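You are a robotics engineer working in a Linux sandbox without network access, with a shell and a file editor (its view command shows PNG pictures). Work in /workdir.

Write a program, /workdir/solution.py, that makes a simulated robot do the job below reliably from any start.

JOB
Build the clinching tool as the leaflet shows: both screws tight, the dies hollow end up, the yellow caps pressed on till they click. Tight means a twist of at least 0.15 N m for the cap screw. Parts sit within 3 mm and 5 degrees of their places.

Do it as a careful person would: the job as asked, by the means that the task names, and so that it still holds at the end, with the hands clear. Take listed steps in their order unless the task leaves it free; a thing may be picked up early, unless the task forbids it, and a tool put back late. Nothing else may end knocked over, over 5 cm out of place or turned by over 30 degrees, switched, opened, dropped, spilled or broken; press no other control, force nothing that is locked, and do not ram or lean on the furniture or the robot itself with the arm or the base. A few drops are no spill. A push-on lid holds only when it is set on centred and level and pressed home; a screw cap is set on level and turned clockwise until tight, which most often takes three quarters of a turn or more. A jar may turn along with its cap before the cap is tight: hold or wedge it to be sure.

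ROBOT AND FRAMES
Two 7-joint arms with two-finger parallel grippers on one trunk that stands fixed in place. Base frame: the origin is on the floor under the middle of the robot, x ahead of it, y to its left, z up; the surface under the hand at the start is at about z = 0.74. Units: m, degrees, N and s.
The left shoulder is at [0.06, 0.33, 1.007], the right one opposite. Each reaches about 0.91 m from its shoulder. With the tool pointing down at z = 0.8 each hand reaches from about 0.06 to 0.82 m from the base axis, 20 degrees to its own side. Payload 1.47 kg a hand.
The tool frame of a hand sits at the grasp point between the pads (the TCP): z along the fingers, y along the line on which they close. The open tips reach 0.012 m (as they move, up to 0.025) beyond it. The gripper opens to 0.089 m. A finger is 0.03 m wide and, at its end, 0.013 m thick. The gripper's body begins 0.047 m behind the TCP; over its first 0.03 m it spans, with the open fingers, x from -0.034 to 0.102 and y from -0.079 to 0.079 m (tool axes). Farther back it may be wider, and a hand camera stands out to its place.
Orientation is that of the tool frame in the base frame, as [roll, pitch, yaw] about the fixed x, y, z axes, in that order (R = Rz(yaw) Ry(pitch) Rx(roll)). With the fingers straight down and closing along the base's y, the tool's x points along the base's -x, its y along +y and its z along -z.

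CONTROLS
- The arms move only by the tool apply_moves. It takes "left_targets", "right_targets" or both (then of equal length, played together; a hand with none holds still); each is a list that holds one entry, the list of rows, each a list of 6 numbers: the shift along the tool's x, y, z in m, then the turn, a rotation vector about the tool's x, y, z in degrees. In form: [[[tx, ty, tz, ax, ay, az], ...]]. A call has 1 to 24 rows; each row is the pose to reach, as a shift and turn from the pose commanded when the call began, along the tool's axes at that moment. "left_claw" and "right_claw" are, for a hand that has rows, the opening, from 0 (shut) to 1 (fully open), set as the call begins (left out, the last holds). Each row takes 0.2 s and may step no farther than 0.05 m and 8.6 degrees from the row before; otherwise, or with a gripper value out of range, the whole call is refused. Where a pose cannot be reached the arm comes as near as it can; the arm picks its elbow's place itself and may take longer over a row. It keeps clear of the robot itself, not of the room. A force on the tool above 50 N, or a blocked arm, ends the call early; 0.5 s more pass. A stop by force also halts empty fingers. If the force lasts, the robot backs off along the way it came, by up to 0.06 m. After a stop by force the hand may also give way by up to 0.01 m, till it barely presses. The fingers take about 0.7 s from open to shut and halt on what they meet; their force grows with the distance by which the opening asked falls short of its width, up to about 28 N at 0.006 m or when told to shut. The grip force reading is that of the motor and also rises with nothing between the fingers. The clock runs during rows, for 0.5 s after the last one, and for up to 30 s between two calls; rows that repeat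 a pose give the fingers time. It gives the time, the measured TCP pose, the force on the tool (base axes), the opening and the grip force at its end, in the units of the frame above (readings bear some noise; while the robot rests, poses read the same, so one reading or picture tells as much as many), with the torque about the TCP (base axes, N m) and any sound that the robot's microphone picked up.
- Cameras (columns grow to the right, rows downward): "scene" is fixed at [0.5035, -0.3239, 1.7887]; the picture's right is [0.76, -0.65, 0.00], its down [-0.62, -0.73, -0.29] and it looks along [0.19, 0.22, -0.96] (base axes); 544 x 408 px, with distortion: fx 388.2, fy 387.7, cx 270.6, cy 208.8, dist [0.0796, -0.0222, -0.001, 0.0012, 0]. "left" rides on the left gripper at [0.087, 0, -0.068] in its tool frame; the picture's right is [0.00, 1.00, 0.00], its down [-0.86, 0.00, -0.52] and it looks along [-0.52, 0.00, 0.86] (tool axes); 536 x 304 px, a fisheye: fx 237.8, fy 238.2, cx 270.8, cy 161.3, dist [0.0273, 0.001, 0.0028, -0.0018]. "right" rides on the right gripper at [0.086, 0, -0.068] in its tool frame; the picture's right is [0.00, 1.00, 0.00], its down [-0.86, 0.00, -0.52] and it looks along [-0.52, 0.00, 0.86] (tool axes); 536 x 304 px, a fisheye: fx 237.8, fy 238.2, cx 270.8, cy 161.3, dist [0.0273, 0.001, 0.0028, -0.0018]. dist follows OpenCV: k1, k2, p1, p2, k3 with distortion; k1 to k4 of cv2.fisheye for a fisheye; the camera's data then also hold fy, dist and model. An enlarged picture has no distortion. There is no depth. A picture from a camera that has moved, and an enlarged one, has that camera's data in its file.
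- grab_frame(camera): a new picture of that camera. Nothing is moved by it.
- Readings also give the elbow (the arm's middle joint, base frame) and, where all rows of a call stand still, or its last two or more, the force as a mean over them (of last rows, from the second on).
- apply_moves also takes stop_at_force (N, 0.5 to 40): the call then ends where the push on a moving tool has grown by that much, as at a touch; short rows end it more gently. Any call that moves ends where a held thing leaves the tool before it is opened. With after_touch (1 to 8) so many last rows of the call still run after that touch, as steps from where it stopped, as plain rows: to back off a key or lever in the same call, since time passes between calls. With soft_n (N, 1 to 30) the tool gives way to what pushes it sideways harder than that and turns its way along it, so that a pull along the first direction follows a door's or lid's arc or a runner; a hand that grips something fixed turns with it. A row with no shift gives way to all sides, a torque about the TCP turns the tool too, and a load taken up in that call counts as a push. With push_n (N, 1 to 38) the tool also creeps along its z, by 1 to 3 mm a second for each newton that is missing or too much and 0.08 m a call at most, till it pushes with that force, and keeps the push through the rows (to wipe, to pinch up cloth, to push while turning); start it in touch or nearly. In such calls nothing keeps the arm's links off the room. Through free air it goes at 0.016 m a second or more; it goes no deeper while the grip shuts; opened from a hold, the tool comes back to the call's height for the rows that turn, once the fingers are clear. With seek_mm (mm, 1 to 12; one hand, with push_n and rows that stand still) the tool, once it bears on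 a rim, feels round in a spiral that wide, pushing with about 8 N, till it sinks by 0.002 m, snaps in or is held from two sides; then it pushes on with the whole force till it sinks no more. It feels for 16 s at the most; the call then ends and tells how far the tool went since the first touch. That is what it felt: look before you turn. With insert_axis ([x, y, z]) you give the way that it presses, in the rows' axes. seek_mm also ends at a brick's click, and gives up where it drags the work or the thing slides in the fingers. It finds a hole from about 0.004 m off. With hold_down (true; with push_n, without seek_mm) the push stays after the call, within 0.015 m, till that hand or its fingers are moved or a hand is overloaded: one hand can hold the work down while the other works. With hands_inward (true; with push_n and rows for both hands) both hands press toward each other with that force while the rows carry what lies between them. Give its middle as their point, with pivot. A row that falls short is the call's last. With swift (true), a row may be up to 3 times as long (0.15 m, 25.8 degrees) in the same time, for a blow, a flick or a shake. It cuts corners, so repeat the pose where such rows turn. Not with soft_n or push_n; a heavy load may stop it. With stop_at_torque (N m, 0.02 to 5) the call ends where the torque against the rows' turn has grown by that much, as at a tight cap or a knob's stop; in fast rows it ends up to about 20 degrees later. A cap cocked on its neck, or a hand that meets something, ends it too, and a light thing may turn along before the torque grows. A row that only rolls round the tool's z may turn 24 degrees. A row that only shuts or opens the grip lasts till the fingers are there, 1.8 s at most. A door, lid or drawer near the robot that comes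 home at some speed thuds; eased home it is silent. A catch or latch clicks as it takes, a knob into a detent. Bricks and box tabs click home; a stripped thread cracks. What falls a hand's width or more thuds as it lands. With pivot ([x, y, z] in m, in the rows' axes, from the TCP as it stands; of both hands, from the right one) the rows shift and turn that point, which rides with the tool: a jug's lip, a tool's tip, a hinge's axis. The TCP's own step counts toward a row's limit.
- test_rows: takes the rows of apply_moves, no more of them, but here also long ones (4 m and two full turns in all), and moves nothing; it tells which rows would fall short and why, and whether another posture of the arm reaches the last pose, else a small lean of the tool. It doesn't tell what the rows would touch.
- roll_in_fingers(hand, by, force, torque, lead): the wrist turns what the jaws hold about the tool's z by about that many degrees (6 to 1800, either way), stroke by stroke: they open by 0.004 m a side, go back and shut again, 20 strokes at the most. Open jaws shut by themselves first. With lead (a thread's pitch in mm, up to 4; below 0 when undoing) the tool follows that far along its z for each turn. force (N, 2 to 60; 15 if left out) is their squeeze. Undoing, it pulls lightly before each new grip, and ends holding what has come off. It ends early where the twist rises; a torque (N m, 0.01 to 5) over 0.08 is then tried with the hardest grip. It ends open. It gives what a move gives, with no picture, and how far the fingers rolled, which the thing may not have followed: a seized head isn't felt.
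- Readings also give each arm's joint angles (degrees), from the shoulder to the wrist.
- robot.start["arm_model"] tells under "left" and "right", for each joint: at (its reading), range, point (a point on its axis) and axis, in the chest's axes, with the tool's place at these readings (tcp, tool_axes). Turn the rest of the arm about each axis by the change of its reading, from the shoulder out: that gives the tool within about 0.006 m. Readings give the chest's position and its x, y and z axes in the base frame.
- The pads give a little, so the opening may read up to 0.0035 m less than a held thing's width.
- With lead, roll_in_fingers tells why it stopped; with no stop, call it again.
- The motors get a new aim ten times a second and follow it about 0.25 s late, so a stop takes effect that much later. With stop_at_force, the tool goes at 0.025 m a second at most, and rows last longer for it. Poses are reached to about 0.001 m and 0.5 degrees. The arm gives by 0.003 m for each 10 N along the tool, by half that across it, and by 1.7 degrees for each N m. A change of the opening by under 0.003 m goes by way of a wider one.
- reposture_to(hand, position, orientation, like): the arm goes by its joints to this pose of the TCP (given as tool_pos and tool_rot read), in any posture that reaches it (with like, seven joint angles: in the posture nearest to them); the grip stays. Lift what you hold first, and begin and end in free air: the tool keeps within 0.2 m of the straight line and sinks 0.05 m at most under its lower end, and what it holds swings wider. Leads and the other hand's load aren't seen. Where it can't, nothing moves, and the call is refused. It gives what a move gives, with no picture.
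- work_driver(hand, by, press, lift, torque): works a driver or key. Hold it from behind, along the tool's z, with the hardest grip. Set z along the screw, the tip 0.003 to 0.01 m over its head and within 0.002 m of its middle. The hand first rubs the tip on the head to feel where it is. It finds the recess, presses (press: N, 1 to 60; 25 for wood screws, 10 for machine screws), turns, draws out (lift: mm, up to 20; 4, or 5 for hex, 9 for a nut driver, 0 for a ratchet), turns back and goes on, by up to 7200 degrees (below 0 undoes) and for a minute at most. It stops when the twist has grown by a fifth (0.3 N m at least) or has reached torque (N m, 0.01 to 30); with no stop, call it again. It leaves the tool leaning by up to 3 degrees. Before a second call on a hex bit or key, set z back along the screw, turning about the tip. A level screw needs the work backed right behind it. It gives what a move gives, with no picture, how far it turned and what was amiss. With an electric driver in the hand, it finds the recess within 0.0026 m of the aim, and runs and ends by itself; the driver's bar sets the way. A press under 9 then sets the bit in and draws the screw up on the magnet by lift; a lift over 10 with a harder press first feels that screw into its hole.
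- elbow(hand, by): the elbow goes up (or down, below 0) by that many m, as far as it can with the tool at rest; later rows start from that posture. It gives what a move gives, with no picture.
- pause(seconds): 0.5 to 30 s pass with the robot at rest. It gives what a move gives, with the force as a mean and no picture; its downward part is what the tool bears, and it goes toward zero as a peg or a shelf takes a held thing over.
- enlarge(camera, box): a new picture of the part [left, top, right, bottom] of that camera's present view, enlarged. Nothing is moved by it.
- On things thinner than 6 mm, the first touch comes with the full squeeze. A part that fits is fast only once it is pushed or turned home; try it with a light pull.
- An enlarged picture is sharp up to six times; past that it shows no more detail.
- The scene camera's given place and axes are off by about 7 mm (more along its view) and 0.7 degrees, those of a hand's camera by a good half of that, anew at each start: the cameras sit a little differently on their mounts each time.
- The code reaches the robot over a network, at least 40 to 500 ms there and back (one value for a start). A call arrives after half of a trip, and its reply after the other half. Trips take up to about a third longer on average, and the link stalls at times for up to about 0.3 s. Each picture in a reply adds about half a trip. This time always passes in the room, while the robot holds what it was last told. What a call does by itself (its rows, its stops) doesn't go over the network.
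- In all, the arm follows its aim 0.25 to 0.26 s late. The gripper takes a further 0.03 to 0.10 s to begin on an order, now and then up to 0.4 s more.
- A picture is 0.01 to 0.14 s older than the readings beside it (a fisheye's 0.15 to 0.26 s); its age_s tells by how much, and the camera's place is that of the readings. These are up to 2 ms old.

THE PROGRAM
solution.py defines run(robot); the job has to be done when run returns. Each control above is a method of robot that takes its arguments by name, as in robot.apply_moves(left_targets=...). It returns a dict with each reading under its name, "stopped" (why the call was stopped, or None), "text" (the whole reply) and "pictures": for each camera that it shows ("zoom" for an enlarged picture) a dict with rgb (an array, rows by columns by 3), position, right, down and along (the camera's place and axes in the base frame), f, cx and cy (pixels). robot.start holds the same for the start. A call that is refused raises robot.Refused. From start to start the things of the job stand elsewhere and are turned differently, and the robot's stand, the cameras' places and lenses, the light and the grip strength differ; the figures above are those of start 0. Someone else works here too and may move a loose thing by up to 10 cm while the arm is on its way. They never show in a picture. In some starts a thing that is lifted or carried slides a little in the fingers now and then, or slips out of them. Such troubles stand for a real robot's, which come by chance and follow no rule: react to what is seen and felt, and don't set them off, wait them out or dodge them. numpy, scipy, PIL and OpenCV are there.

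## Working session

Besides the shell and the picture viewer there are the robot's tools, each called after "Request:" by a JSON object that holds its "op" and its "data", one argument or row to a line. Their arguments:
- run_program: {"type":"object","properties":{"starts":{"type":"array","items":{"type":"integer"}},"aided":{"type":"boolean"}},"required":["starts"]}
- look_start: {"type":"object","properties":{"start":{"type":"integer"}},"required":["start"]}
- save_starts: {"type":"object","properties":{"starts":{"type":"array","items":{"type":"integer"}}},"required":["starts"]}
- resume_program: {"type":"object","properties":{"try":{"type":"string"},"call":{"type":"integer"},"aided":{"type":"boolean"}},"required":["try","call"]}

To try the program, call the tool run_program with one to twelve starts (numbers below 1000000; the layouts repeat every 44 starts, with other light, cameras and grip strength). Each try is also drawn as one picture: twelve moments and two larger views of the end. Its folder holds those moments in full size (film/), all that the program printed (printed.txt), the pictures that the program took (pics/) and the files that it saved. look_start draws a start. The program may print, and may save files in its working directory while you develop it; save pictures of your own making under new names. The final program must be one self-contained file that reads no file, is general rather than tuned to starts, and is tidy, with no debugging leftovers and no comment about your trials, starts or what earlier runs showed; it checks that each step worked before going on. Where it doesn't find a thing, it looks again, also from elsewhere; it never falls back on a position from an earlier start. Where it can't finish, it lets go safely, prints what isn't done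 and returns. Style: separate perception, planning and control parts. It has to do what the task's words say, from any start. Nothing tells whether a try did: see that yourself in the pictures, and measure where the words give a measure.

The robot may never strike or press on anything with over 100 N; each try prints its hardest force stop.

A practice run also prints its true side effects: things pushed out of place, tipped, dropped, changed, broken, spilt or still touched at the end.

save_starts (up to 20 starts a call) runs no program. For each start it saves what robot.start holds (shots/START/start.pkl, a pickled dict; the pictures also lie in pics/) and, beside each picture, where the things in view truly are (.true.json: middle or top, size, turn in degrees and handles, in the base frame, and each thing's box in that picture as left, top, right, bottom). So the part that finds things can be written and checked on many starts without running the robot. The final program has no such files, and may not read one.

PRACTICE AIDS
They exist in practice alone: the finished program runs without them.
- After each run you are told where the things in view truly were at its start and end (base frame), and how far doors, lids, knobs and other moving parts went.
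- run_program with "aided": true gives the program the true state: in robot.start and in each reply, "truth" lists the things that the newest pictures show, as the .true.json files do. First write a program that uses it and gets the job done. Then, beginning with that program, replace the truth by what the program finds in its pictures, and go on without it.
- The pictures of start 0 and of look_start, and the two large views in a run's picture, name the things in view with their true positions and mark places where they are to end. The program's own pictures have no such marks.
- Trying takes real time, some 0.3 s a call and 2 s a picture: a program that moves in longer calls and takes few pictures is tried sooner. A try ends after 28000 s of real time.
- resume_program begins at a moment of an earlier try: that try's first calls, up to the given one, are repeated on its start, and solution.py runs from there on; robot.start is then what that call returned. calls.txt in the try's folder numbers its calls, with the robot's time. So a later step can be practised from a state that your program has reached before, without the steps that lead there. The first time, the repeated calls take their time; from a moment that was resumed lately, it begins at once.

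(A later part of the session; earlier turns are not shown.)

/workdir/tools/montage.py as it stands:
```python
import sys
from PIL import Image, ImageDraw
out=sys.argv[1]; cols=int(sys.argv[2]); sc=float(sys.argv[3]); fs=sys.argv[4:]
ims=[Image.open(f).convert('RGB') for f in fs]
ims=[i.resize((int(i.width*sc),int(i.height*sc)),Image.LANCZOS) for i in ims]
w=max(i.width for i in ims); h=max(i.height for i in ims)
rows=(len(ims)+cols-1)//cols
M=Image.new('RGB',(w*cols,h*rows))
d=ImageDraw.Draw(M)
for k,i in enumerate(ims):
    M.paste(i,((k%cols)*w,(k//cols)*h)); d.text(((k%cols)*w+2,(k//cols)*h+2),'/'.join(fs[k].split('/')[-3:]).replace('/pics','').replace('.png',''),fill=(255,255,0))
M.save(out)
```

View /workdir/tmp/a.png

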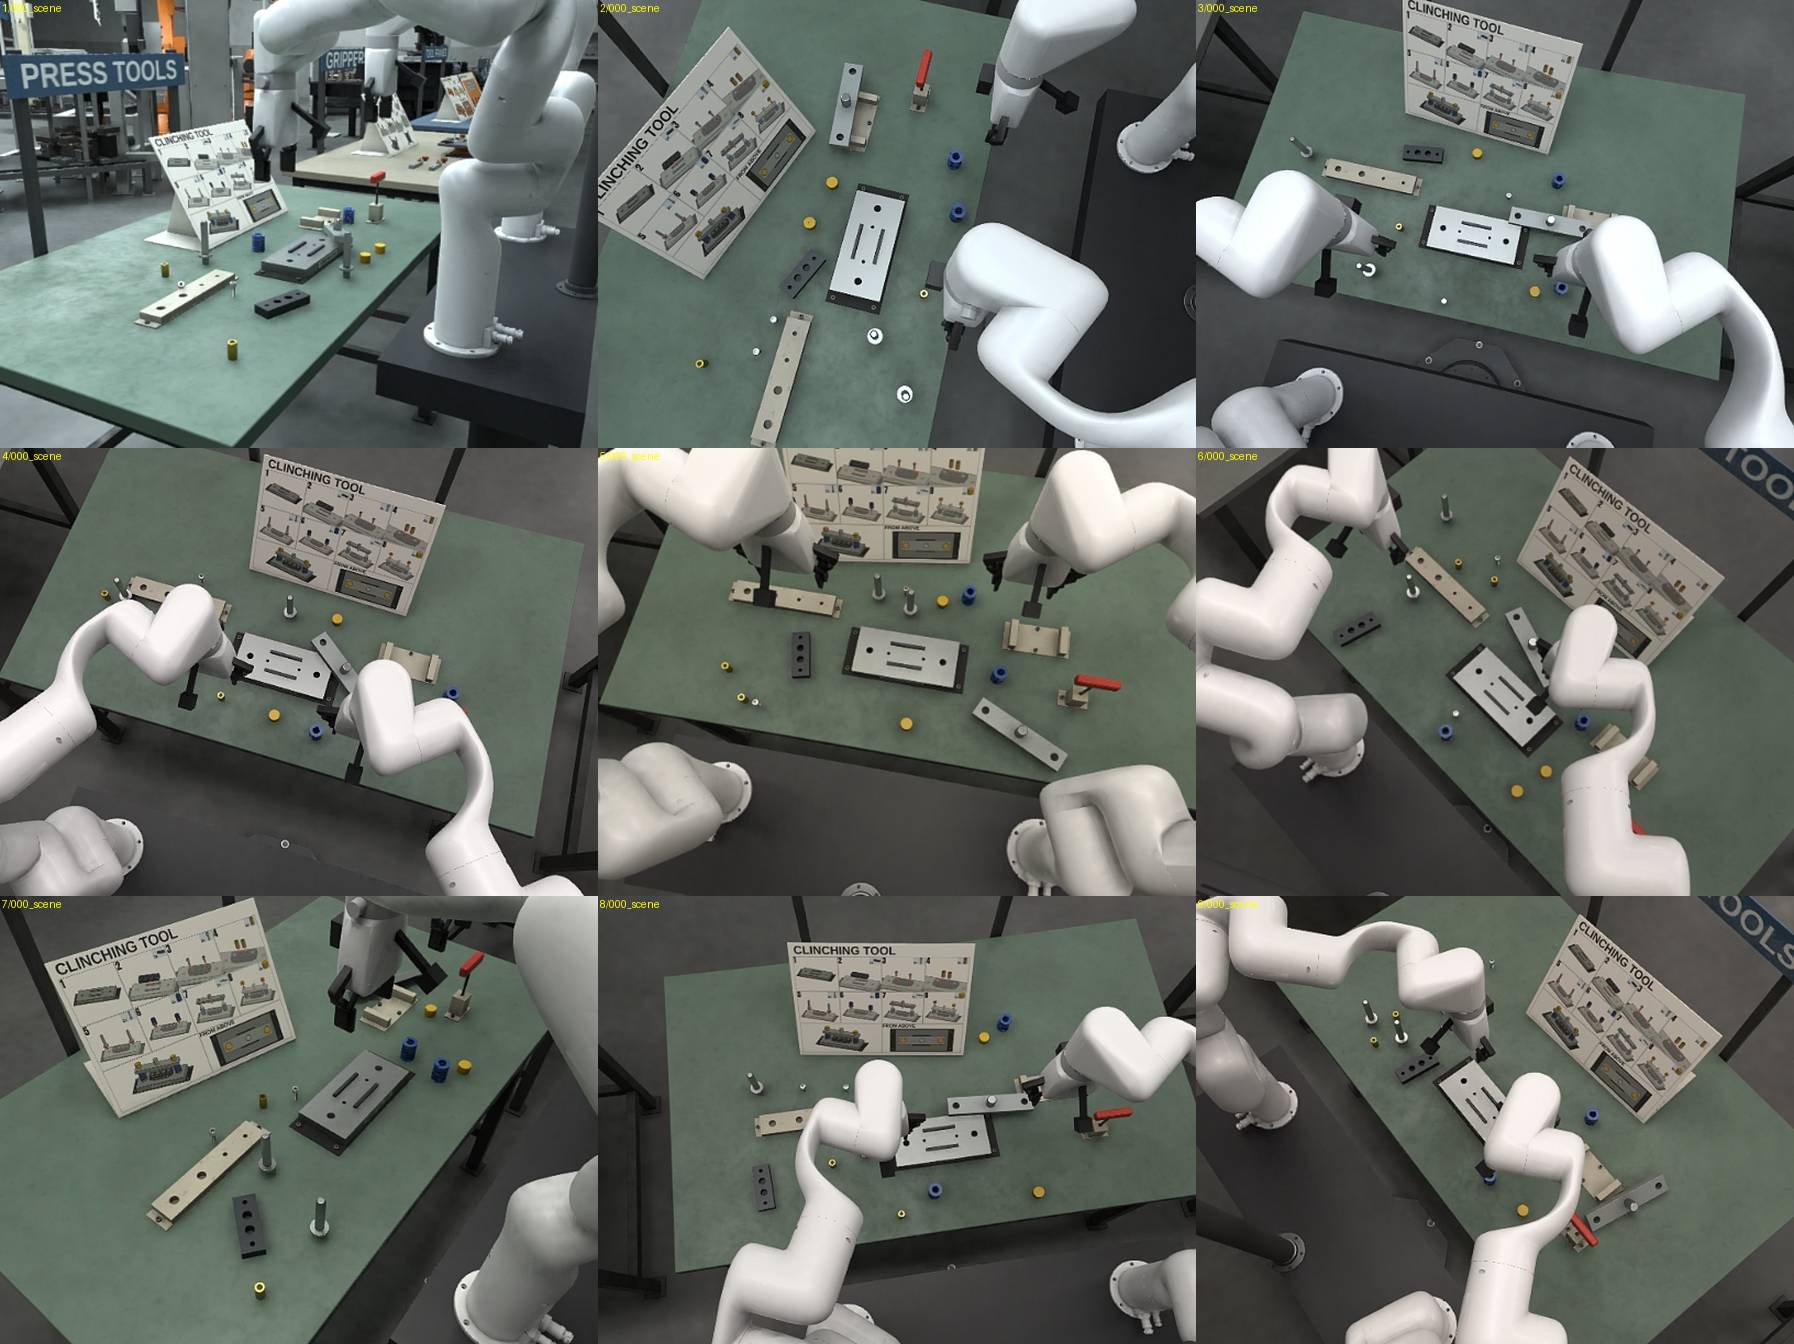

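View /workdir/tmp/b.png

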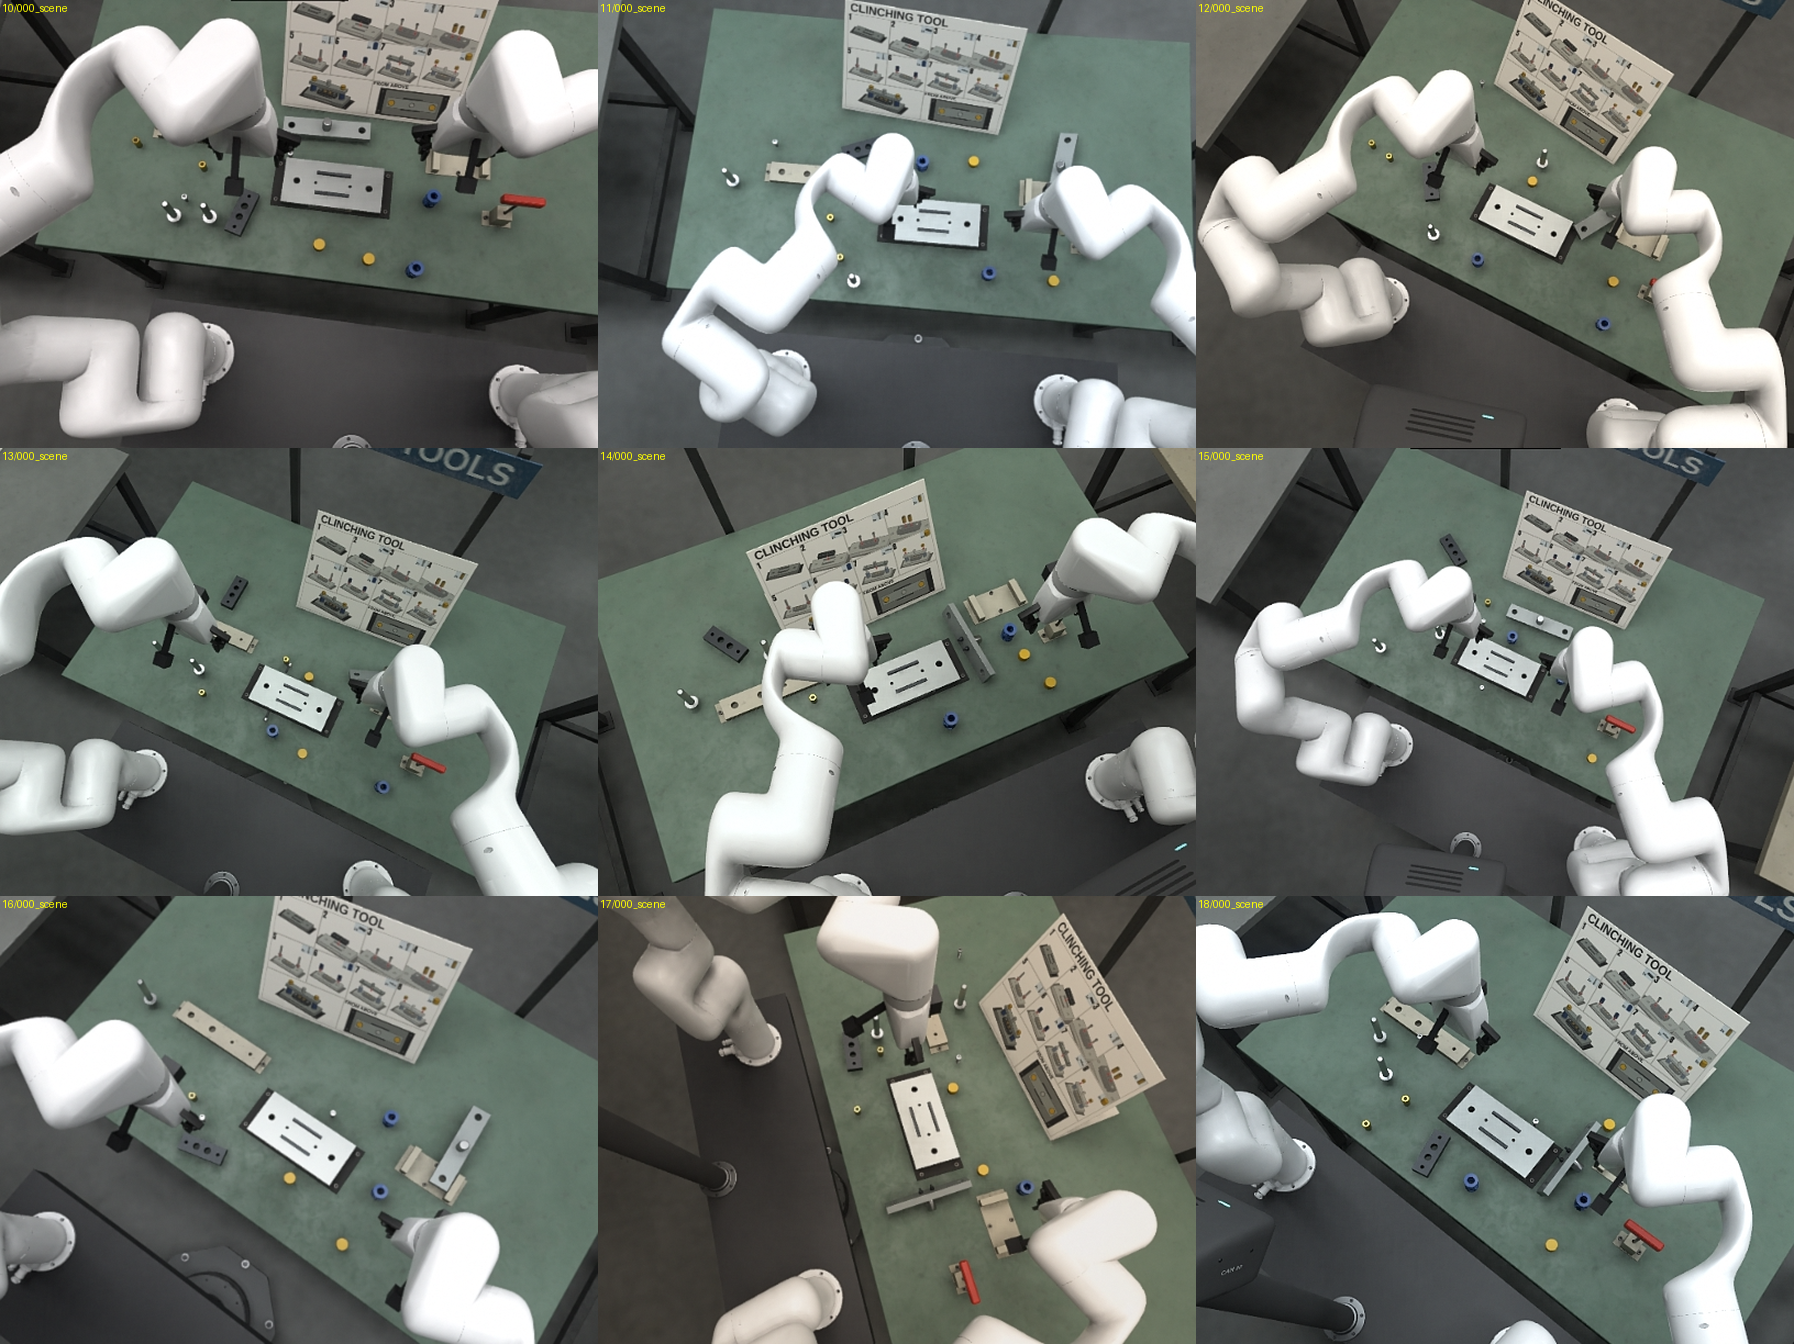

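```bash
cd /workdir; cat > tools/tab.py <<'EOF'
import json,sys,pickle,glob
import numpy as np
for s in map(int,sys.argv[1:]):
    th={}
    for c in ['scene','left','right']:
        for t in json.load(open(f'shots/{s}/pics/000_{c}.true.json'))['things']:
            th[(t['name'],tuple(t['centre']))]=t
    st=pickle.load(open(f'shots/{s}/start.pkl','rb'))
    sc=st['pictures']['scene']
    print('==',s,len(th),'cam',np.round(sc['position'],2),'f',sc['f'],'chest',np.round(st['chest position'],3), 'L',st['left_tool_pos'][:2], 'R', st['right_tool_pos'][:2])
    line=''
    for k in sorted(th):
        t=th[k]
        line+=f"{t['name'].split()[-1][:5]}({t['centre'][0]:.2f},{t['centre'][1]:.2f}"+(f" z{t['centre'][2]} T{t['tilt']}" if t['tilt']>1 else '')+(f" y{t['yaw']:.0f}" if t['name'] in('die block','punch plate','t-handle hex key') else '')+') '
    print('  ',line)
EOF
python3 tools/tab.py $(seq 0 19)
```

```text
== 0 13 cam [ 0.5  -0.32  1.79] f 388.2 chest [0.    0.    1.007] L [0.3877, 0.0548] R [0.4806, -0.2913]
   screw(0.77,0.03) screw(0.89,0.19) die(0.57,0.17) die(0.60,-0.04) block(0.71,0.28 y-107) sprin(0.59,-0.17) sprin(0.60,-0.27) pilla(0.60,0.07) pilla(0.60,0.27) plate(0.85,-0.22 y67) cap(0.59,-0.50) cap(0.64,-0.33) key(0.69,-0.53 y-90) 
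== 1 13 cam [-0.12  1.29  1.23] f 547.3 chest [-0.    -0.     1.007] L [0.4345, 0.3107] R [0.3802, -0.093]
   screw(0.50,0.36) screw(0.60,0.40 z0.755 T33) die(0.37,0.57) die(0.69,0.34) block(0.39,0.36 y-110) sprin(0.50,-0.22) sprin(0.60,0.10) pilla(0.34,0.16) pilla(0.66,0.24) plate(0.46,-0.04 z0.776 T12 y-58) cap(0.34,-0.03) cap(0.34,0.05) key(0.44,-0.28 y-90) 
== 2 13 cam [0.51 0.29 1.83] f 456.3 chest [ 0.    -0.     1.007] L [0.4348, 0.1579] R [0.4248, -0.1835]
   screw(0.77,0.25) screw(0.78,0.32) die(0.48,0.13) die(0.89,0.37) block(0.74,0.14 y66) sprin(0.45,-0.07) sprin(0.48,-0.19) pilla(0.47,0.33) pilla(0.56,0.24) plate(0.75,-0.26 y95) cap(0.74,-0.07) cap(0.76,0.03) key(0.59,-0.33 y-90) 
== 3 13 cam [ 0.31 -0.04  1.79] f 365.6 chest [-0.     0.     1.007] L [0.4024, 0.2287] R [0.4281, -0.1761]
   screw(0.34,0.09) screw(0.64,-0.01) die(0.48,0.38) die(0.50,0.25) block(0.71,0.24 y-83) sprin(0.43,-0.19) sprin(0.71,-0.14) pilla(0.37,0.29) pilla(0.65,0.54) plate(0.59,-0.13 y90) cap(0.41,-0.13) cap(0.75,0.10) key(0.49,-0.33 y-90) 
== 4 13 cam [ 0.09 -0.07  2.14] f 547.3 chest [ 0.    -0.     1.007] L [0.4213, 0.1914] R [0.3752, -0.1121]
   screw(0.60,0.45) screw(0.74,0.37) die(0.45,0.22) die(0.62,0.58) block(0.55,0.34 y-125) sprin(0.43,-0.02) sprin(0.61,-0.30) pilla(0.63,0.53) pilla(0.71,0.13) plate(0.60,-0.04 z0.775 T12 y53) cap(0.45,0.08) cap(0.73,0.01) key(0.54,-0.28 y-90) 
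== 5 14 cam [ 0.05 -0.04  1.73] f 416.6 chest [-0.    -0.     1.007] L [0.4197, 0.1951] R [0.5106, -0.1993]
   screw(0.26,0.30) screw(0.58,0.03) die(0.26,0.34) die(0.33,0.39) block(0.39,0.24 y13) sprin(0.41,-0.21) sprin(0.60,-0.12) pilla(0.54,0.01) pilla(0.57,0.09) leafl(0.76,0.11) plate(0.29,-0.27 y64) cap(0.27,-0.03) cap(0.58,-0.06) key(0.39,-0.38 y-90) 
== 6 14 cam [ 0.12 -0.1   2.08] f 535.1 chest [-0.     0.     1.007] L [0.4088, 0.4936] R [0.4617, 0.0323]
   screw(0.31,0.20) screw(0.66,0.42) die(0.58,0.48) die(0.61,0.38) block(0.29,0.52 y167) sprin(0.26,0.18) sprin(0.51,-0.02) pilla(0.45,0.50) pilla(0.66,0.60) leafl(0.80,0.18) plate(0.55,0.19 y-109) cap(0.29,-0.03) cap(0.36,-0.04) key(0.39,-0.23 y-90) 
== 7 13 cam [0.1  0.76 1.54] f 486.3 chest [-0.     0.     1.007] L [0.4187, 0.1969] R [0.4441, -0.1298]
   screw(0.56,0.17) screw(0.62,0.36) die(0.35,0.53) die(0.60,0.23) block(0.44,0.46 y-39) sprin(0.37,-0.06) sprin(0.45,-0.08) pilla(0.34,0.39) pilla(0.49,0.35) plate(0.62,-0.27 z0.766 T41 y-114) cap(0.34,-0.11) cap(0.49,-0.23) key(0.44,-0.28 y-90) 
== 8 14 cam [0.06 0.24 2.17] f 547.3 chest [0.    0.    1.007] L [0.416, 0.2028] R [0.4378, -0.1508]
   screw(0.64,0.26) screw(0.65,0.37) die(0.30,0.17) die(0.45,0.32) block(0.41,0.48 y3) sprin(0.34,0.09) sprin(0.76,-0.17) pilla(0.47,0.24) pilla(0.67,0.48) leafl(0.81,0.14) plate(0.54,-0.08 y-95) cap(0.31,-0.16) cap(0.72,-0.11) key(0.44,-0.33 y-90) 
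== 9 14 cam [ 0.16 -0.44  2.13] f 547.3 chest [ 0.    -0.     1.007] L [0.4858, 0.0683] R [0.4087, -0.2167]
   screw(0.53,0.24 z0.745 T82) screw(0.74,0.31) die(0.36,0.31) die(0.44,0.34) block(0.40,0.19 y-6) sprin(0.37,-0.15) sprin(0.66,-0.18) pilla(0.39,0.37) pilla(0.42,0.28) leafl(0.83,-0.06) plate(0.58,-0.40 z0.766 T36 y171) cap(0.38,-0.26) cap(0.50,-0.21) key(0.44,-0.38 y-90) 
== 10 14 cam [0.05 0.13 1.78] f 432.3 chest [-0.    -0.     1.007] L [0.3865, 0.254] R [0.4529, -0.0948]
   screw(0.40,0.43) screw(0.54,0.21) die(0.48,0.41) die(0.52,0.57) block(0.38,0.30 y164) sprin(0.29,-0.10) sprin(0.46,-0.13) pilla(0.35,0.45) pilla(0.36,0.37) leafl(0.76,0.04) plate(0.61,0.13 y-88) cap(0.31,0.00) cap(0.33,0.11) key(0.44,-0.28 y-90) 
== 11 14 cam [0.1  0.05 2.24] f 547.3 chest [-0.    -0.     1.007] L [0.4518, 0.0997] R [0.4133, -0.2085]
   screw(0.58,0.18) screw(0.65,0.42) die(0.36,0.23) die(0.46,0.26) block(0.65,0.20 y-68) sprin(0.35,-0.14) sprin(0.62,0.04) pilla(0.30,0.19) pilla(0.53,0.52) leafl(0.84,0.05) plate(0.63,-0.31 z0.77 T22 y170) cap(0.35,-0.30) cap(0.64,-0.09) key(0.44,-0.38 y-90) 
== 12 13 cam [ 0.02 -0.01  2.15] f 480.8 chest [ 0.    -0.     1.007] L [0.3856, 0.2562] R [0.4532, -0.0942]
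   screw(0.56,0.38) screw(0.73,0.39) die(0.41,0.52) die(0.42,0.58) block(0.41,0.38 y-146) sprin(0.26,-0.20) sprin(0.27,0.16) pilla(0.27,0.30) pilla(0.59,0.13) plate(0.54,-0.09 z0.768 T26 y149) cap(0.38,-0.18) cap(0.53,0.13) key(0.39,-0.28 y-90) 
== 13 14 cam [ 0.19 -0.07  1.83] f 346.6 chest [0.    0.    1.007] L [0.3895, 0.2499] R [0.4331, -0.1638]
   screw(0.34,0.10 z0.745 T82) screw(0.50,0.10 z0.745 T81) die(0.32,0.29) die(0.52,0.12) block(0.66,0.36 y179) sprin(0.30,-0.27) sprin(0.31,0.06) pilla(0.38,0.34) pilla(0.38,0.46) leafl(0.80,-0.04) plate(0.59,-0.17 z0.766 T36 y110) cap(0.29,-0.04) cap(0.50,0.03) key(0.39,-0.33 y-90) 
== 14 14 cam [0.05 0.22 2.13] f 547.3 chest [-0.    -0.     1.007] L [0.4418, 0.1385] R [0.3822, -0.261]
   screw(0.35,0.35) screw(0.37,0.25) die(0.28,0.33) die(0.51,0.23) block(0.73,0.37 y-148) sprin(0.33,-0.05) sprin(0.48,-0.28) pilla(0.61,0.49) pilla(0.66,0.28) leafl(0.74,0.02) plate(0.49,-0.18 z0.76 T111 y3) cap(0.32,-0.31) cap(0.41,-0.29) key(0.44,-0.38 y-90) 
== 15 13 cam [ 0.09 -0.    2.22] f 441.7 chest [0.    0.    1.007] L [0.3941, 0.2424] R [0.3888, -0.0481]
   screw(0.33,0.16) screw(0.52,0.25) die(0.30,0.60) die(0.58,0.27) block(0.70,0.45 y-123) sprin(0.46,-0.04) sprin(0.51,0.15) pilla(0.31,0.50) pilla(0.42,0.36) plate(0.60,0.10 y-87) cap(0.29,-0.22) cap(0.60,-0.10) key(0.39,-0.23 y-90) 
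== 16 13 cam [ 0.36 -0.15  1.89] f 459.7 chest [0.    0.    1.007] L [0.4273, 0.1777] R [0.4792, -0.3034]
   screw(0.48,0.21) screw(0.66,-0.03) die(0.51,0.27) die(0.51,0.47) block(0.42,0.17 y-77) sprin(0.57,-0.21) sprin(0.72,-0.14) pilla(0.49,0.38) pilla(0.65,0.51) plate(0.76,-0.31 y2) cap(0.42,-0.21) cap(0.48,-0.03) key(0.54,-0.38 y-90) 
== 17 13 cam [ 0.26 -0.3   1.84] f 410.9 chest [-0.    -0.     1.007] L [0.3849, 0.0713] R [0.5443, -0.3328]
   screw(0.56,0.13) screw(0.66,0.44) die(0.27,0.07) die(0.37,0.21) block(0.30,0.24 y83) sprin(0.60,-0.23) sprin(0.63,-0.38) pilla(0.37,0.26) pilla(0.61,0.28) plate(0.37,-0.19 z0.76 T111 y-178) cap(0.52,0.06) cap(0.52,-0.16) key(0.39,-0.38 y-90) 
== 18 13 cam [ 0.03 -0.29  2.06] f 547.3 chest [0.    0.    1.007] L [0.4485, 0.1139] R [0.4059, -0.2853]
   screw(0.49,-0.05) screw(0.49,0.30) die(0.24,0.25) die(0.34,0.22) block(0.28,0.09 y11) sprin(0.28,-0.03) sprin(0.40,-0.25) pilla(0.36,0.30) pilla(0.43,0.38) plate(0.46,-0.17 z0.76 T111 y-179) cap(0.28,-0.25) cap(0.59,-0.19) key(0.39,-0.38 y-90) 
== 19 13 cam [0.12 0.1  1.83] f 459.3 chest [ 0.    -0.     1.007] L [0.4345, 0.1598] R [0.4056, -0.2229]
   screw(0.44,0.34) screw(0.69,0.10) die(0.46,0.40) die(0.52,0.34) block(0.54,0.22 y4) sprin(0.48,-0.16) sprin(0.56,-0.26) pilla(0.45,0.48) pilla(0.73,-0.01) plate(0.74,-0.26 z0.766 T36 y-96) cap(0.39,0.06) cap(0.43,-0.12) key(0.54,-0.38 y-90) 
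```

```bash
cd /workdir; python3 -c "
import cv2,scipy,numpy,PIL;print(cv2.__version__,scipy.__version__,numpy.__version__,PIL.__version__)
import pkgutil;print([m.name for m in pkgutil.iter_modules() if 'site-packages' in str(m.module_finder) or 'dist-packages' in str(m.module_finder)])"; which gcc g++ cc
cat > solution.py <<'EOF'
import numpy as np, time, os
from scipy.spatial.transform import Rotation as Rot
def pose(r,h):
    return np.array(r[h+'_tool_pos']), Rot.from_euler('xyz',r[h+'_tool_rot'],degrees=True).as_matrix()
def ori(yaw,tilt=0):
    # yaw: direction of tool x (camera side); tilt>0: camera side raised
    return (Rot.from_euler('z',yaw,degrees=True)*Rot.from_euler('x',180,degrees=True)*Rot.from_euler('y',tilt,degrees=True)).as_matrix()
def run(robot):
    r=robot.start
    print(os.getcwd(), [a for a in dir(robot) if not a.startswith('_')])
    def go(h,p,R,claw=None,**kw):
        nonlocal r
        p0,R0=pose(r,h)
        d=R0.T@(np.array(p)-p0); w=Rot.from_matrix(R0.T@R).as_rotvec(degrees=True)
        n=max(1,int(np.ceil(max(np.linalg.norm(d)/0.04,np.linalg.norm(w)/8))))
        rows=[list(d*k/n)+list(w*k/n) for k in range(1,n+1)]
        a={h+'_targets':[rows]}
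        if claw is not None: a[h+'_claw']=claw
        t=time.time()
        r=robot.apply_moves(**a,**kw)
        p1,R1=pose(r,h)
        print('go',h,n,'real %.1f'%(time.time()-t),'err',np.round((p1-p)*1000,1),np.round(Rot.from_matrix(R.T@R1).as_rotvec(degrees=True),2),r['stopped'],list(r['pictures']),r[h+'_joint angles'],r['clock'])
    go('left',[0.4,0.3,1.05],ori(180))
    print(r['text'])
    t=time.time()
    q=robot.test_rows(left_targets=[[[0,0,0,0,0,-90],[0,0,0,0,0,90],[-0.6,0,0,0,0,0]]]); print(q, time.time()-t)
    t=time.time()
    q=robot.grab_frame(camera='left'); print(q['text'],time.time()-t, {k:v for k,v in q['pictures']['left'].items() if k!='rgb'})
    r=robot.reposture_to(hand='left',position=[0.45,0.3,1.0],orientation=[180,0,0]); print(r['text'])
    robot.grab_frame(camera='left')
    r=robot.reposture_to(hand='right',position=[0.45,-0.3,1.0],orientation=[180,0,0]); print(r['text'])
    robot.grab_frame(camera='right')
    robot.grab_frame(camera='scene')
    go('left',[0.45,0.2,0.95],ori(0,30))
    robot.grab_frame(camera='left')
    t=time.time()
    q=robot.enlarge(camera='left',box=[168,61,368,261]); print(q['text'],time.time()-t,{k:(v if k!='rgb' else v.shape) for k,v in q['pictures']['zoom'].items()})
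    q=robot.enlarge(camera='left',box=[0,0,536,304]); print(q['text'],{k:(v if k!='rgb' else v.shape) for k,v in q['pictures']['zoom'].items()})
    q=robot.enlarge(camera='left',box=[100,20,300,130]); print(q['text'],{k:(v if k!='rgb' else v.shape) for k,v in q['pictures']['zoom'].items()})
    go('left',[0.45,0.2,0.95],ori(0,30),claw=0)
    r=robot.pause(seconds=1)
    robot.grab_frame(camera='left')
    go('right',[0.45,-0.10,0.92],ori(0,30))
    robot.grab_frame(camera='right')
    q=robot.enlarge(camera='right',box=[168,61,368,261])
    robot.grab_frame(camera='scene')
EOF
```

```text
4.12.0 1.16.1 2.3.5 12.3.0
['OpenGL', 'PIL', 'absl', 'etils', 'fsspec', 'glfw', 'importlib_resources', 'mujoco', 'numpy', 'scipy', 'typing_extensions', 'zipp']which: no gcc in (/usr/local/sbin:/usr/local/bin:/usr/sbin:/usr/bin:/sbin:/bin)
which: no g++ in (/usr/local/sbin:/usr/local/bin:/usr/sbin:/usr/bin:/sbin:/bin)
which: no cc in (/usr/local/sbin:/usr/local/bin:/usr/sbin:/usr/bin:/sbin:/bin)
```

Request:
{"op": "run_program", "data": {
  "starts": [14,1],
  "aided": true
}}

```text
start 14: the program ran to its end; ended at 22 s after 20 calls; force stops 0; side effects: none; picture: runs/003_start14/film.png
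truly, at the start (base frame, m): die block middle [0.73, 0.37, 0.749], turned -148.0 degrees; clinch die middle [0.284, 0.328, 0.755], turned 116.0 degrees; guide pillar middle [0.615, 0.488, 0.792], turned -86.0 degrees; die spring middle [0.477, -0.276, 0.762], turned 143.0 degrees; clinch die middle [0.511, 0.225, 0.755], turned 163.0 degrees; guide pillar middle [0.655, 0.28, 0.792], turned -4.0 degrees; die spring middle [0.332, -0.05, 0.762], turned 32.0 degrees; punch plate middle [0.493, -0.179, 0.76], turned 3.0 degrees; cap screw middle [0.372, 0.247, 0.756], turned -7.0 degrees; stop cap middle [0.412, -0.286, 0.75], turned -140.0 degrees; cap screw middle [0.346, 0.351, 0.756], turned -178.0 degrees; stop cap middle [0.323, -0.309, 0.75], turned -98.0 degrees; t-handle hex key middle [0.44, -0.382, 0.811], turned -90.0 degrees; leaflet middle [0.74, 0.024, 0.873], turned -87.0 degrees
truly, at the end (base frame, m): die block middle [0.73, 0.37, 0.749], turned -148.0 degrees; clinch die middle [0.284, 0.328, 0.755], turned 116.0 degrees; guide pillar middle [0.615, 0.488, 0.792], turned -86.0 degrees; die spring middle [0.477, -0.276, 0.762], turned 143.0 degrees; clinch die middle [0.511, 0.225, 0.755], turned 163.0 degrees; guide pillar middle [0.655, 0.28, 0.792], turned -4.0 degrees; die spring middle [0.332, -0.05, 0.762], turned 32.0 degrees; punch plate middle [0.493, -0.179, 0.76], turned 3.0 degrees; cap screw middle [0.372, 0.247, 0.756], turned -7.0 degrees; stop cap middle [0.412, -0.286, 0.75], turned -140.0 degrees; cap screw middle [0.346, 0.351, 0.756], turned -178.0 degrees; stop cap middle [0.323, -0.309, 0.75], turned -98.0 degrees; t-handle hex key middle [0.44, -0.382, 0.811], turned -90.0 degrees; leaflet middle [0.74, 0.024, 0.873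], turned -87.0 degrees
[0.0415, 0.1731, 1.259]
right_tool_pos: [0.3821, -0.2609, 1.0586]
right_tool_rot: [180.0, 0.1, -180.0]
right_wrist_force: [0.5, -0.1, -0.5]
right_ft_torque: [-0.03, -0.02, 0.01]
right_finger_gap: 0.0888
right_grasp_force: 0.0
right_joint angles: [72.8, -44.2, -41.7, 127.5, -27.7, 88.7, -139.0]
right_elbow: [0.0423, -0.5088, 1.2471]
chest position: [-0.0001, 0.0001, 1.0071]
chest axes: [[1.0, 0.0, 0.0001], [0.0, 1.0, -0.0001], [-0.0001, 0.0001, 1.0]]
clock: 10.8
left_tool_pos: [0.4512, 0.2996, 1.0002]
left_tool_rot: [-179.9, -0.1, 0.0]
left_wrist_force: [0.0, 0.2, -0.8]
left_ft_torque: [0.0, 0.01, 0.01]
left_finger_gap: 0.0889
left_grasp_force: 0.1
left_joint angles: [-67.1, -36.1, 58.2, 126.3, 30.8, 76.7, -22.3]
left_elbow: [0.0421, 0.1752, 1.2612]
right_tool_pos: [0.4497, -0.3002, 1.0001]
right_tool_rot: [179.8, 0.1, 0.0]
right_wrist_force: [0.6, -0.8, 0.2]
right_ft_torque: [0.01, 0.01, -0.02]
right_finger_gap: 0.0888
right_grasp_force: 0.2
right_joint angles: [-51.4, -25.7, 48.1, 127.4, 19.7, 71.5, -12.7]
right_elbow: [0.029, -0.2308, 1.2868]
chest position: [0.0, -0.0, 1.0071]
chest axes: [[1.0, 0.0, -0.0001], [0.0, 1.0, 0.0], [0.0001, 0.0, 1.0]]
go left 4 real 1.1 err [-0.7 -0.7 -0.4] [-0.05 -0.4  -0.09] None [] [-42.6, -56.6, 63.8, 151.2, 62.9, 44.1, -21.6] 13.2
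2.38 times; it has an f, cx and cy of its own 1.4762213230133057 {'position': array([0.4922, 0.199 , 1.0513]), 'right': array([ 3.e-04, -1.e+00,  8.e-04]), 'down': array([-9.997e-01, -4.000e-04,  2.740e-02]), 'along': array([-2.740e-02, -7.000e-04, -9.997e-01]), 'f': 566.2, 'cx': 276.3, 'cy': 268.9, 'age_s': 0.225, 'rgb': (536, 536, 3)}
0.53 times; it has an f, cx and cy of its own {'position': array([0.4923, 0.1989, 1.0513]), 'right': array([ 3.e-04, -1.e+00,  9.e-04]), 'down': array([-9.996e-01, -3.000e-04,  2.760e-02]), 'along': array([-2.760e-02, -9.000e-04, -9.996e-01]), 'f': 125.0, 'cx': 267.8, 'cy': 267.8, 'age_s': 0.196, 'rgb': (536, 536, 3)}
1.99 times; it has an f, cx and cy of its own {'position': array([0.4923, 0.1989, 1.0513]), 'right': array([ 3.e-04, -1.e+00,  8.e-04]), 'down': array([-9.997e-01, -3.000e-04,  2.750e-02]), 'along': array([-2.750e-02, -8.000e-04, -9.996e-01]), 'f': 474.3, 'cx': 470.0, 'cy': 493.6, 'age_s': 0.207, 'rgb': (536, 536, 3)}
go left 1 real 1.4 err [-0.4  0.3  0.2] [0.1  0.3  0.17] None [] [-42.3, -56.8, 63.8, 151.5, 63.2, 43.4, -21.9] 17.1
go right 6 real 1.4 err [0.1 2.  2.3] [ 0.1  -0.1   0.17] None [] [-37.5, -40.4, 75.7, 145.5, 45.0, 27.6, 5.5] 21.3

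start 1: the program ran to its end; ended at 21 s after 20 calls; force stops 0; side effects: none; picture: runs/003_start1/film.png
truly, at the start (base frame, m): die block middle [0.391, 0.36, 0.749], turned -110.0 degrees; clinch die middle [0.37, 0.567, 0.755], turned -67.0 degrees; guide pillar middle [0.66, 0.236, 0.792], turned -176.0 degrees; die spring middle [0.6, 0.101, 0.762], turned 161.0 degrees; clinch die middle [0.692, 0.339, 0.755], turned 44.0 degrees; guide pillar middle [0.345, 0.157, 0.792], turned 43.0 degrees; die spring middle [0.5, -0.223, 0.762], turned 141.0 degrees; punch plate middle [0.455, -0.042, 0.776], turned -58.0 degrees; cap screw middle [0.6, 0.404, 0.755], turned -58.0 degrees; stop cap middle [0.344, 0.049, 0.75], turned -41.0 degrees; cap screw middle [0.503, 0.362, 0.756], turned -83.0 degrees; stop cap middle [0.337, -0.031, 0.75], turned 90.0 degrees; t-handle hex key middle [0.44, -0.282, 0.811], turned -90.0 degrees
truly, at the end (base frame, m): die block middle [0.391, 0.36, 0.749], turned -110.0 degrees; clinch die middle [0.37, 0.567, 0.755], turned -67.0 degrees; guide pillar middle [0.66, 0.236, 0.792], turned -176.0 degrees; die spring middle [0.6, 0.101, 0.762], turned 161.0 degrees; clinch die middle [0.692, 0.339, 0.755], turned 44.0 degrees; guide pillar middle [0.345, 0.157, 0.792], turned 43.0 degrees; die spring middle [0.5, -0.223, 0.762], turned 141.0 degrees; punch plate middle [0.455, -0.042, 0.776], turned -58.0 degrees; cap screw middle [0.6, 0.404, 0.755], turned -58.0 degrees; stop cap middle [0.344, 0.049, 0.75], turned -41.0 degrees; cap screw middle [0.503, 0.362, 0.756], turned -83.0 degrees; stop cap middle [0.337, -0.031, 0.75], turned 90.0 degrees; t-handle hex key middle [0.44, -0.282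, 0.811], turned -90.0 degrees; leaflet middle [0.8, -0.034, 0.873], turned -90.0 degrees
es: [-66.6, -35.6, 57.8, 126.4, 30.5, 76.6, -22.1]
left_elbow: [0.0419, 0.1783, 1.2628]
right_tool_pos: [0.3802, -0.093, 1.0612]
right_tool_rot: [-180.0, 0.0, 180.0]
right_wrist_force: [-0.4, -0.1, 0.3]
right_ft_torque: [0.01, 0.03, -0.03]
right_finger_gap: 0.0888
right_grasp_force: 0.0
right_joint angles: [45.7, -15.9, -8.0, 117.7, -2.2, 78.1, -141.5]
right_elbow: [0.0433, -0.356, 1.3035]
chest position: [-0.0, -0.0, 1.007]
chest axes: [[1.0, 0.0, 0.0], [0.0, 1.0, 0.0], [0.0, 0.0, 1.0]]
clock: 9.5
left_tool_pos: [0.4501, 0.3001, 0.9998]
left_tool_rot: [179.9, 0.0, 0.0]
left_wrist_force: [-0.1, 0.1, 0.3]
left_ft_torque: [0.02, 0.0, -0.01]
left_finger_gap: 0.0887
left_grasp_force: 0.1
left_joint angles: [-66.5, -35.6, 57.7, 126.5, 30.5, 76.5, -22.2]
left_elbow: [0.0419, 0.1783, 1.2628]
right_tool_pos: [0.4505, -0.3, 0.9997]
right_tool_rot: [-179.8, 0.0, -0.1]
right_wrist_force: [-0.4, -0.1, -0.5]
right_ft_torque: [-0.01, 0.01, 0.02]
right_finger_gap: 0.0888
right_grasp_force: 0.1
right_joint angles: [-66.8, -35.7, 57.9, 126.4, 30.8, 76.6, -22.3]
right_elbow: [0.0411, -0.176, 1.2564]
chest position: [0.0001, -0.0, 1.007]
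chest axes: [[1.0, 0.0, 0.0], [0.0, 1.0, 0.0], [0.0, 0.0, 1.0]]
go left 4 real 1.2 err [ 0.2  0.  -0.5] [ 0.1   0.2  -0.17] None [] [-42.1, -56.0, 63.8, 151.5, 62.7, 42.7, -21.2] 11.9
2.38 times; it has an f, cx and cy of its own 1.538440465927124 {'position': array([0.4909, 0.1987, 1.0515]), 'right': array([ 0.0021, -1.    ,  0.    ]), 'down': array([-0.9999, -0.0022,  0.0171]), 'along': array([-1.710e-02, -1.000e-04, -9.999e-01]), 'f': 566.2, 'cx': 276.3, 'cy': 268.9, 'age_s': 0.206, 'rgb': (536, 536, 3)}
0.53 times; it has an f, cx and cy of its own {'position': array([0.4909, 0.1986, 1.0515]), 'right': array([ 0.002, -1.   ,  0.   ]), 'down': array([-0.9999, -0.0021,  0.0172]), 'along': array([-1.720e-02, -1.000e-04, -9.999e-01]), 'f': 125.0, 'cx': 267.8, 'cy': 267.8, 'age_s': 0.206, 'rgb': (536, 536, 3)}
1.99 times; it has an f, cx and cy of its own {'position': array([0.4909, 0.1986, 1.0516]), 'right': array([ 2.e-03, -1.e+00, -1.e-04]), 'down': array([-0.9999, -0.0021,  0.0171]), 'along': array([-0.0171,  0.    , -0.9999]), 'f': 474.3, 'cx': 470.0, 'cy': 493.6, 'age_s': 0.183, 'rgb': (536, 536, 3)}
go left 1 real 0.7 err [-0.1 -0.3 -0.3] [ 0.   -0.3   0.35] None [] [-42.2, -55.7, 63.5, 151.2, 62.1, 43.2, -21.6] 14.9
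go right 6 real 1.3 err [ 0.5  1.1 -2. ] [-0.65 -0.3  -0.09] None [] [-44.2, -57.9, 78.9, 142.8, 64.6, 41.4, -6.9] 19.1
```

```bash
cd /workdir; head -60 runs/003_start14/printed.txt | cut -c1-900 | grep -v '^right_\|^left_\|^chest'; ls runs/003_start14/pics; python3 tools/montage.py tmp/a.png 3 1.1 runs/003_start14/pics/00[1-9]*.png runs/003_start14/pics/01*.png
```

```text
/workdir/runs/003_start14 ['Refused', 'start']
go left 5 real 1.4 err [ 0.3 -1.  -0.7] [0. 0. 0.] None [] [39.4, -30.8, -26.6, 128.6, -13.5, 79.8, -161.4] 2.7
clock: 2.7
left joints allow a turn about the tool's z of: [80.0, -360.0]
{'stopped': None, 'text': "left hand would fall short: row 2, 3 (row 2: the arm would meet the robot's body; short by 0.0 m and 9.0 degrees; no clear posture reaches the last pose from here)", 'left hand would fall short': "row 2, 3 (row 2: the arm would meet the robot's body; short by 0.0 m and 9.0 degrees; no clear posture reaches the last pose from here)", 'truth': [{'name': 'die block', 'centre': [0.73, 0.37, 0.749], 'size': [0.108, 0.04, 0.018], 'yaw': -148.0, 'tilt': 0, 'foot_top_z': [0.74, 0.758]}, {'name': 'clinch die', 'centre': [0.284, 0.328, 0.755], 'size': [0.016, 0.016, 0.03], 'yaw': 116.0, 'tilt': 0, 'foot_top_z': [0.74, 0.77]}, {'name': 'guide pillar', 'centre': [0.615, 0.488, 0.792], 'size': [0.032, 0.032, 0.104], 'yaw': -86.0, 'tilt': 0, 'foot_top_z': [0.74, 0.844]}, {'name': 'die spring', 'centre': [0.477, -0.276, 0.762], 'size': [0.031, 0.031, 0.044], 'yaw': 143.0, 'ti
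taken 1.7517316341400146 {'position': array([0.3148, 0.2987, 1.1172]), 'right': array([-8.0e-04,  1.0e+00,  1.8e-03]), 'down': array([ 8.565e-01, -2.000e-04,  5.161e-01]), 'along': array([ 0.5161,  0.002 , -0.8565]), 'f': 237.8, 'cx': 270.8, 'cy': 161.3, 'fy': 238.2, 'dist': array([ 0.0273,  0.001 ,  0.0028, -0.0018]), 'model': 'fisheye', 'age_s': 0.226}
clock: 7.0
clock: 10.8
000_left.json
000_left.png
000_right.json
000_right.png
000_scene.json
000_scene.png
003_left.json
003_left.png
006_left.json
006_left.png
008_right.json
008_right.png
009_scene.json
009_scene.png
011_left.json
011_left.png
012_zoom.json
012_zoom.png
013_zoom.json
013_zoom.png
014_zoom.json
014_zoom.png
018_left.json
018_left.png
020_right.json
020_right.png
021_zoom.json
021_zoom.png
022_scene.json
022_scene.png
```

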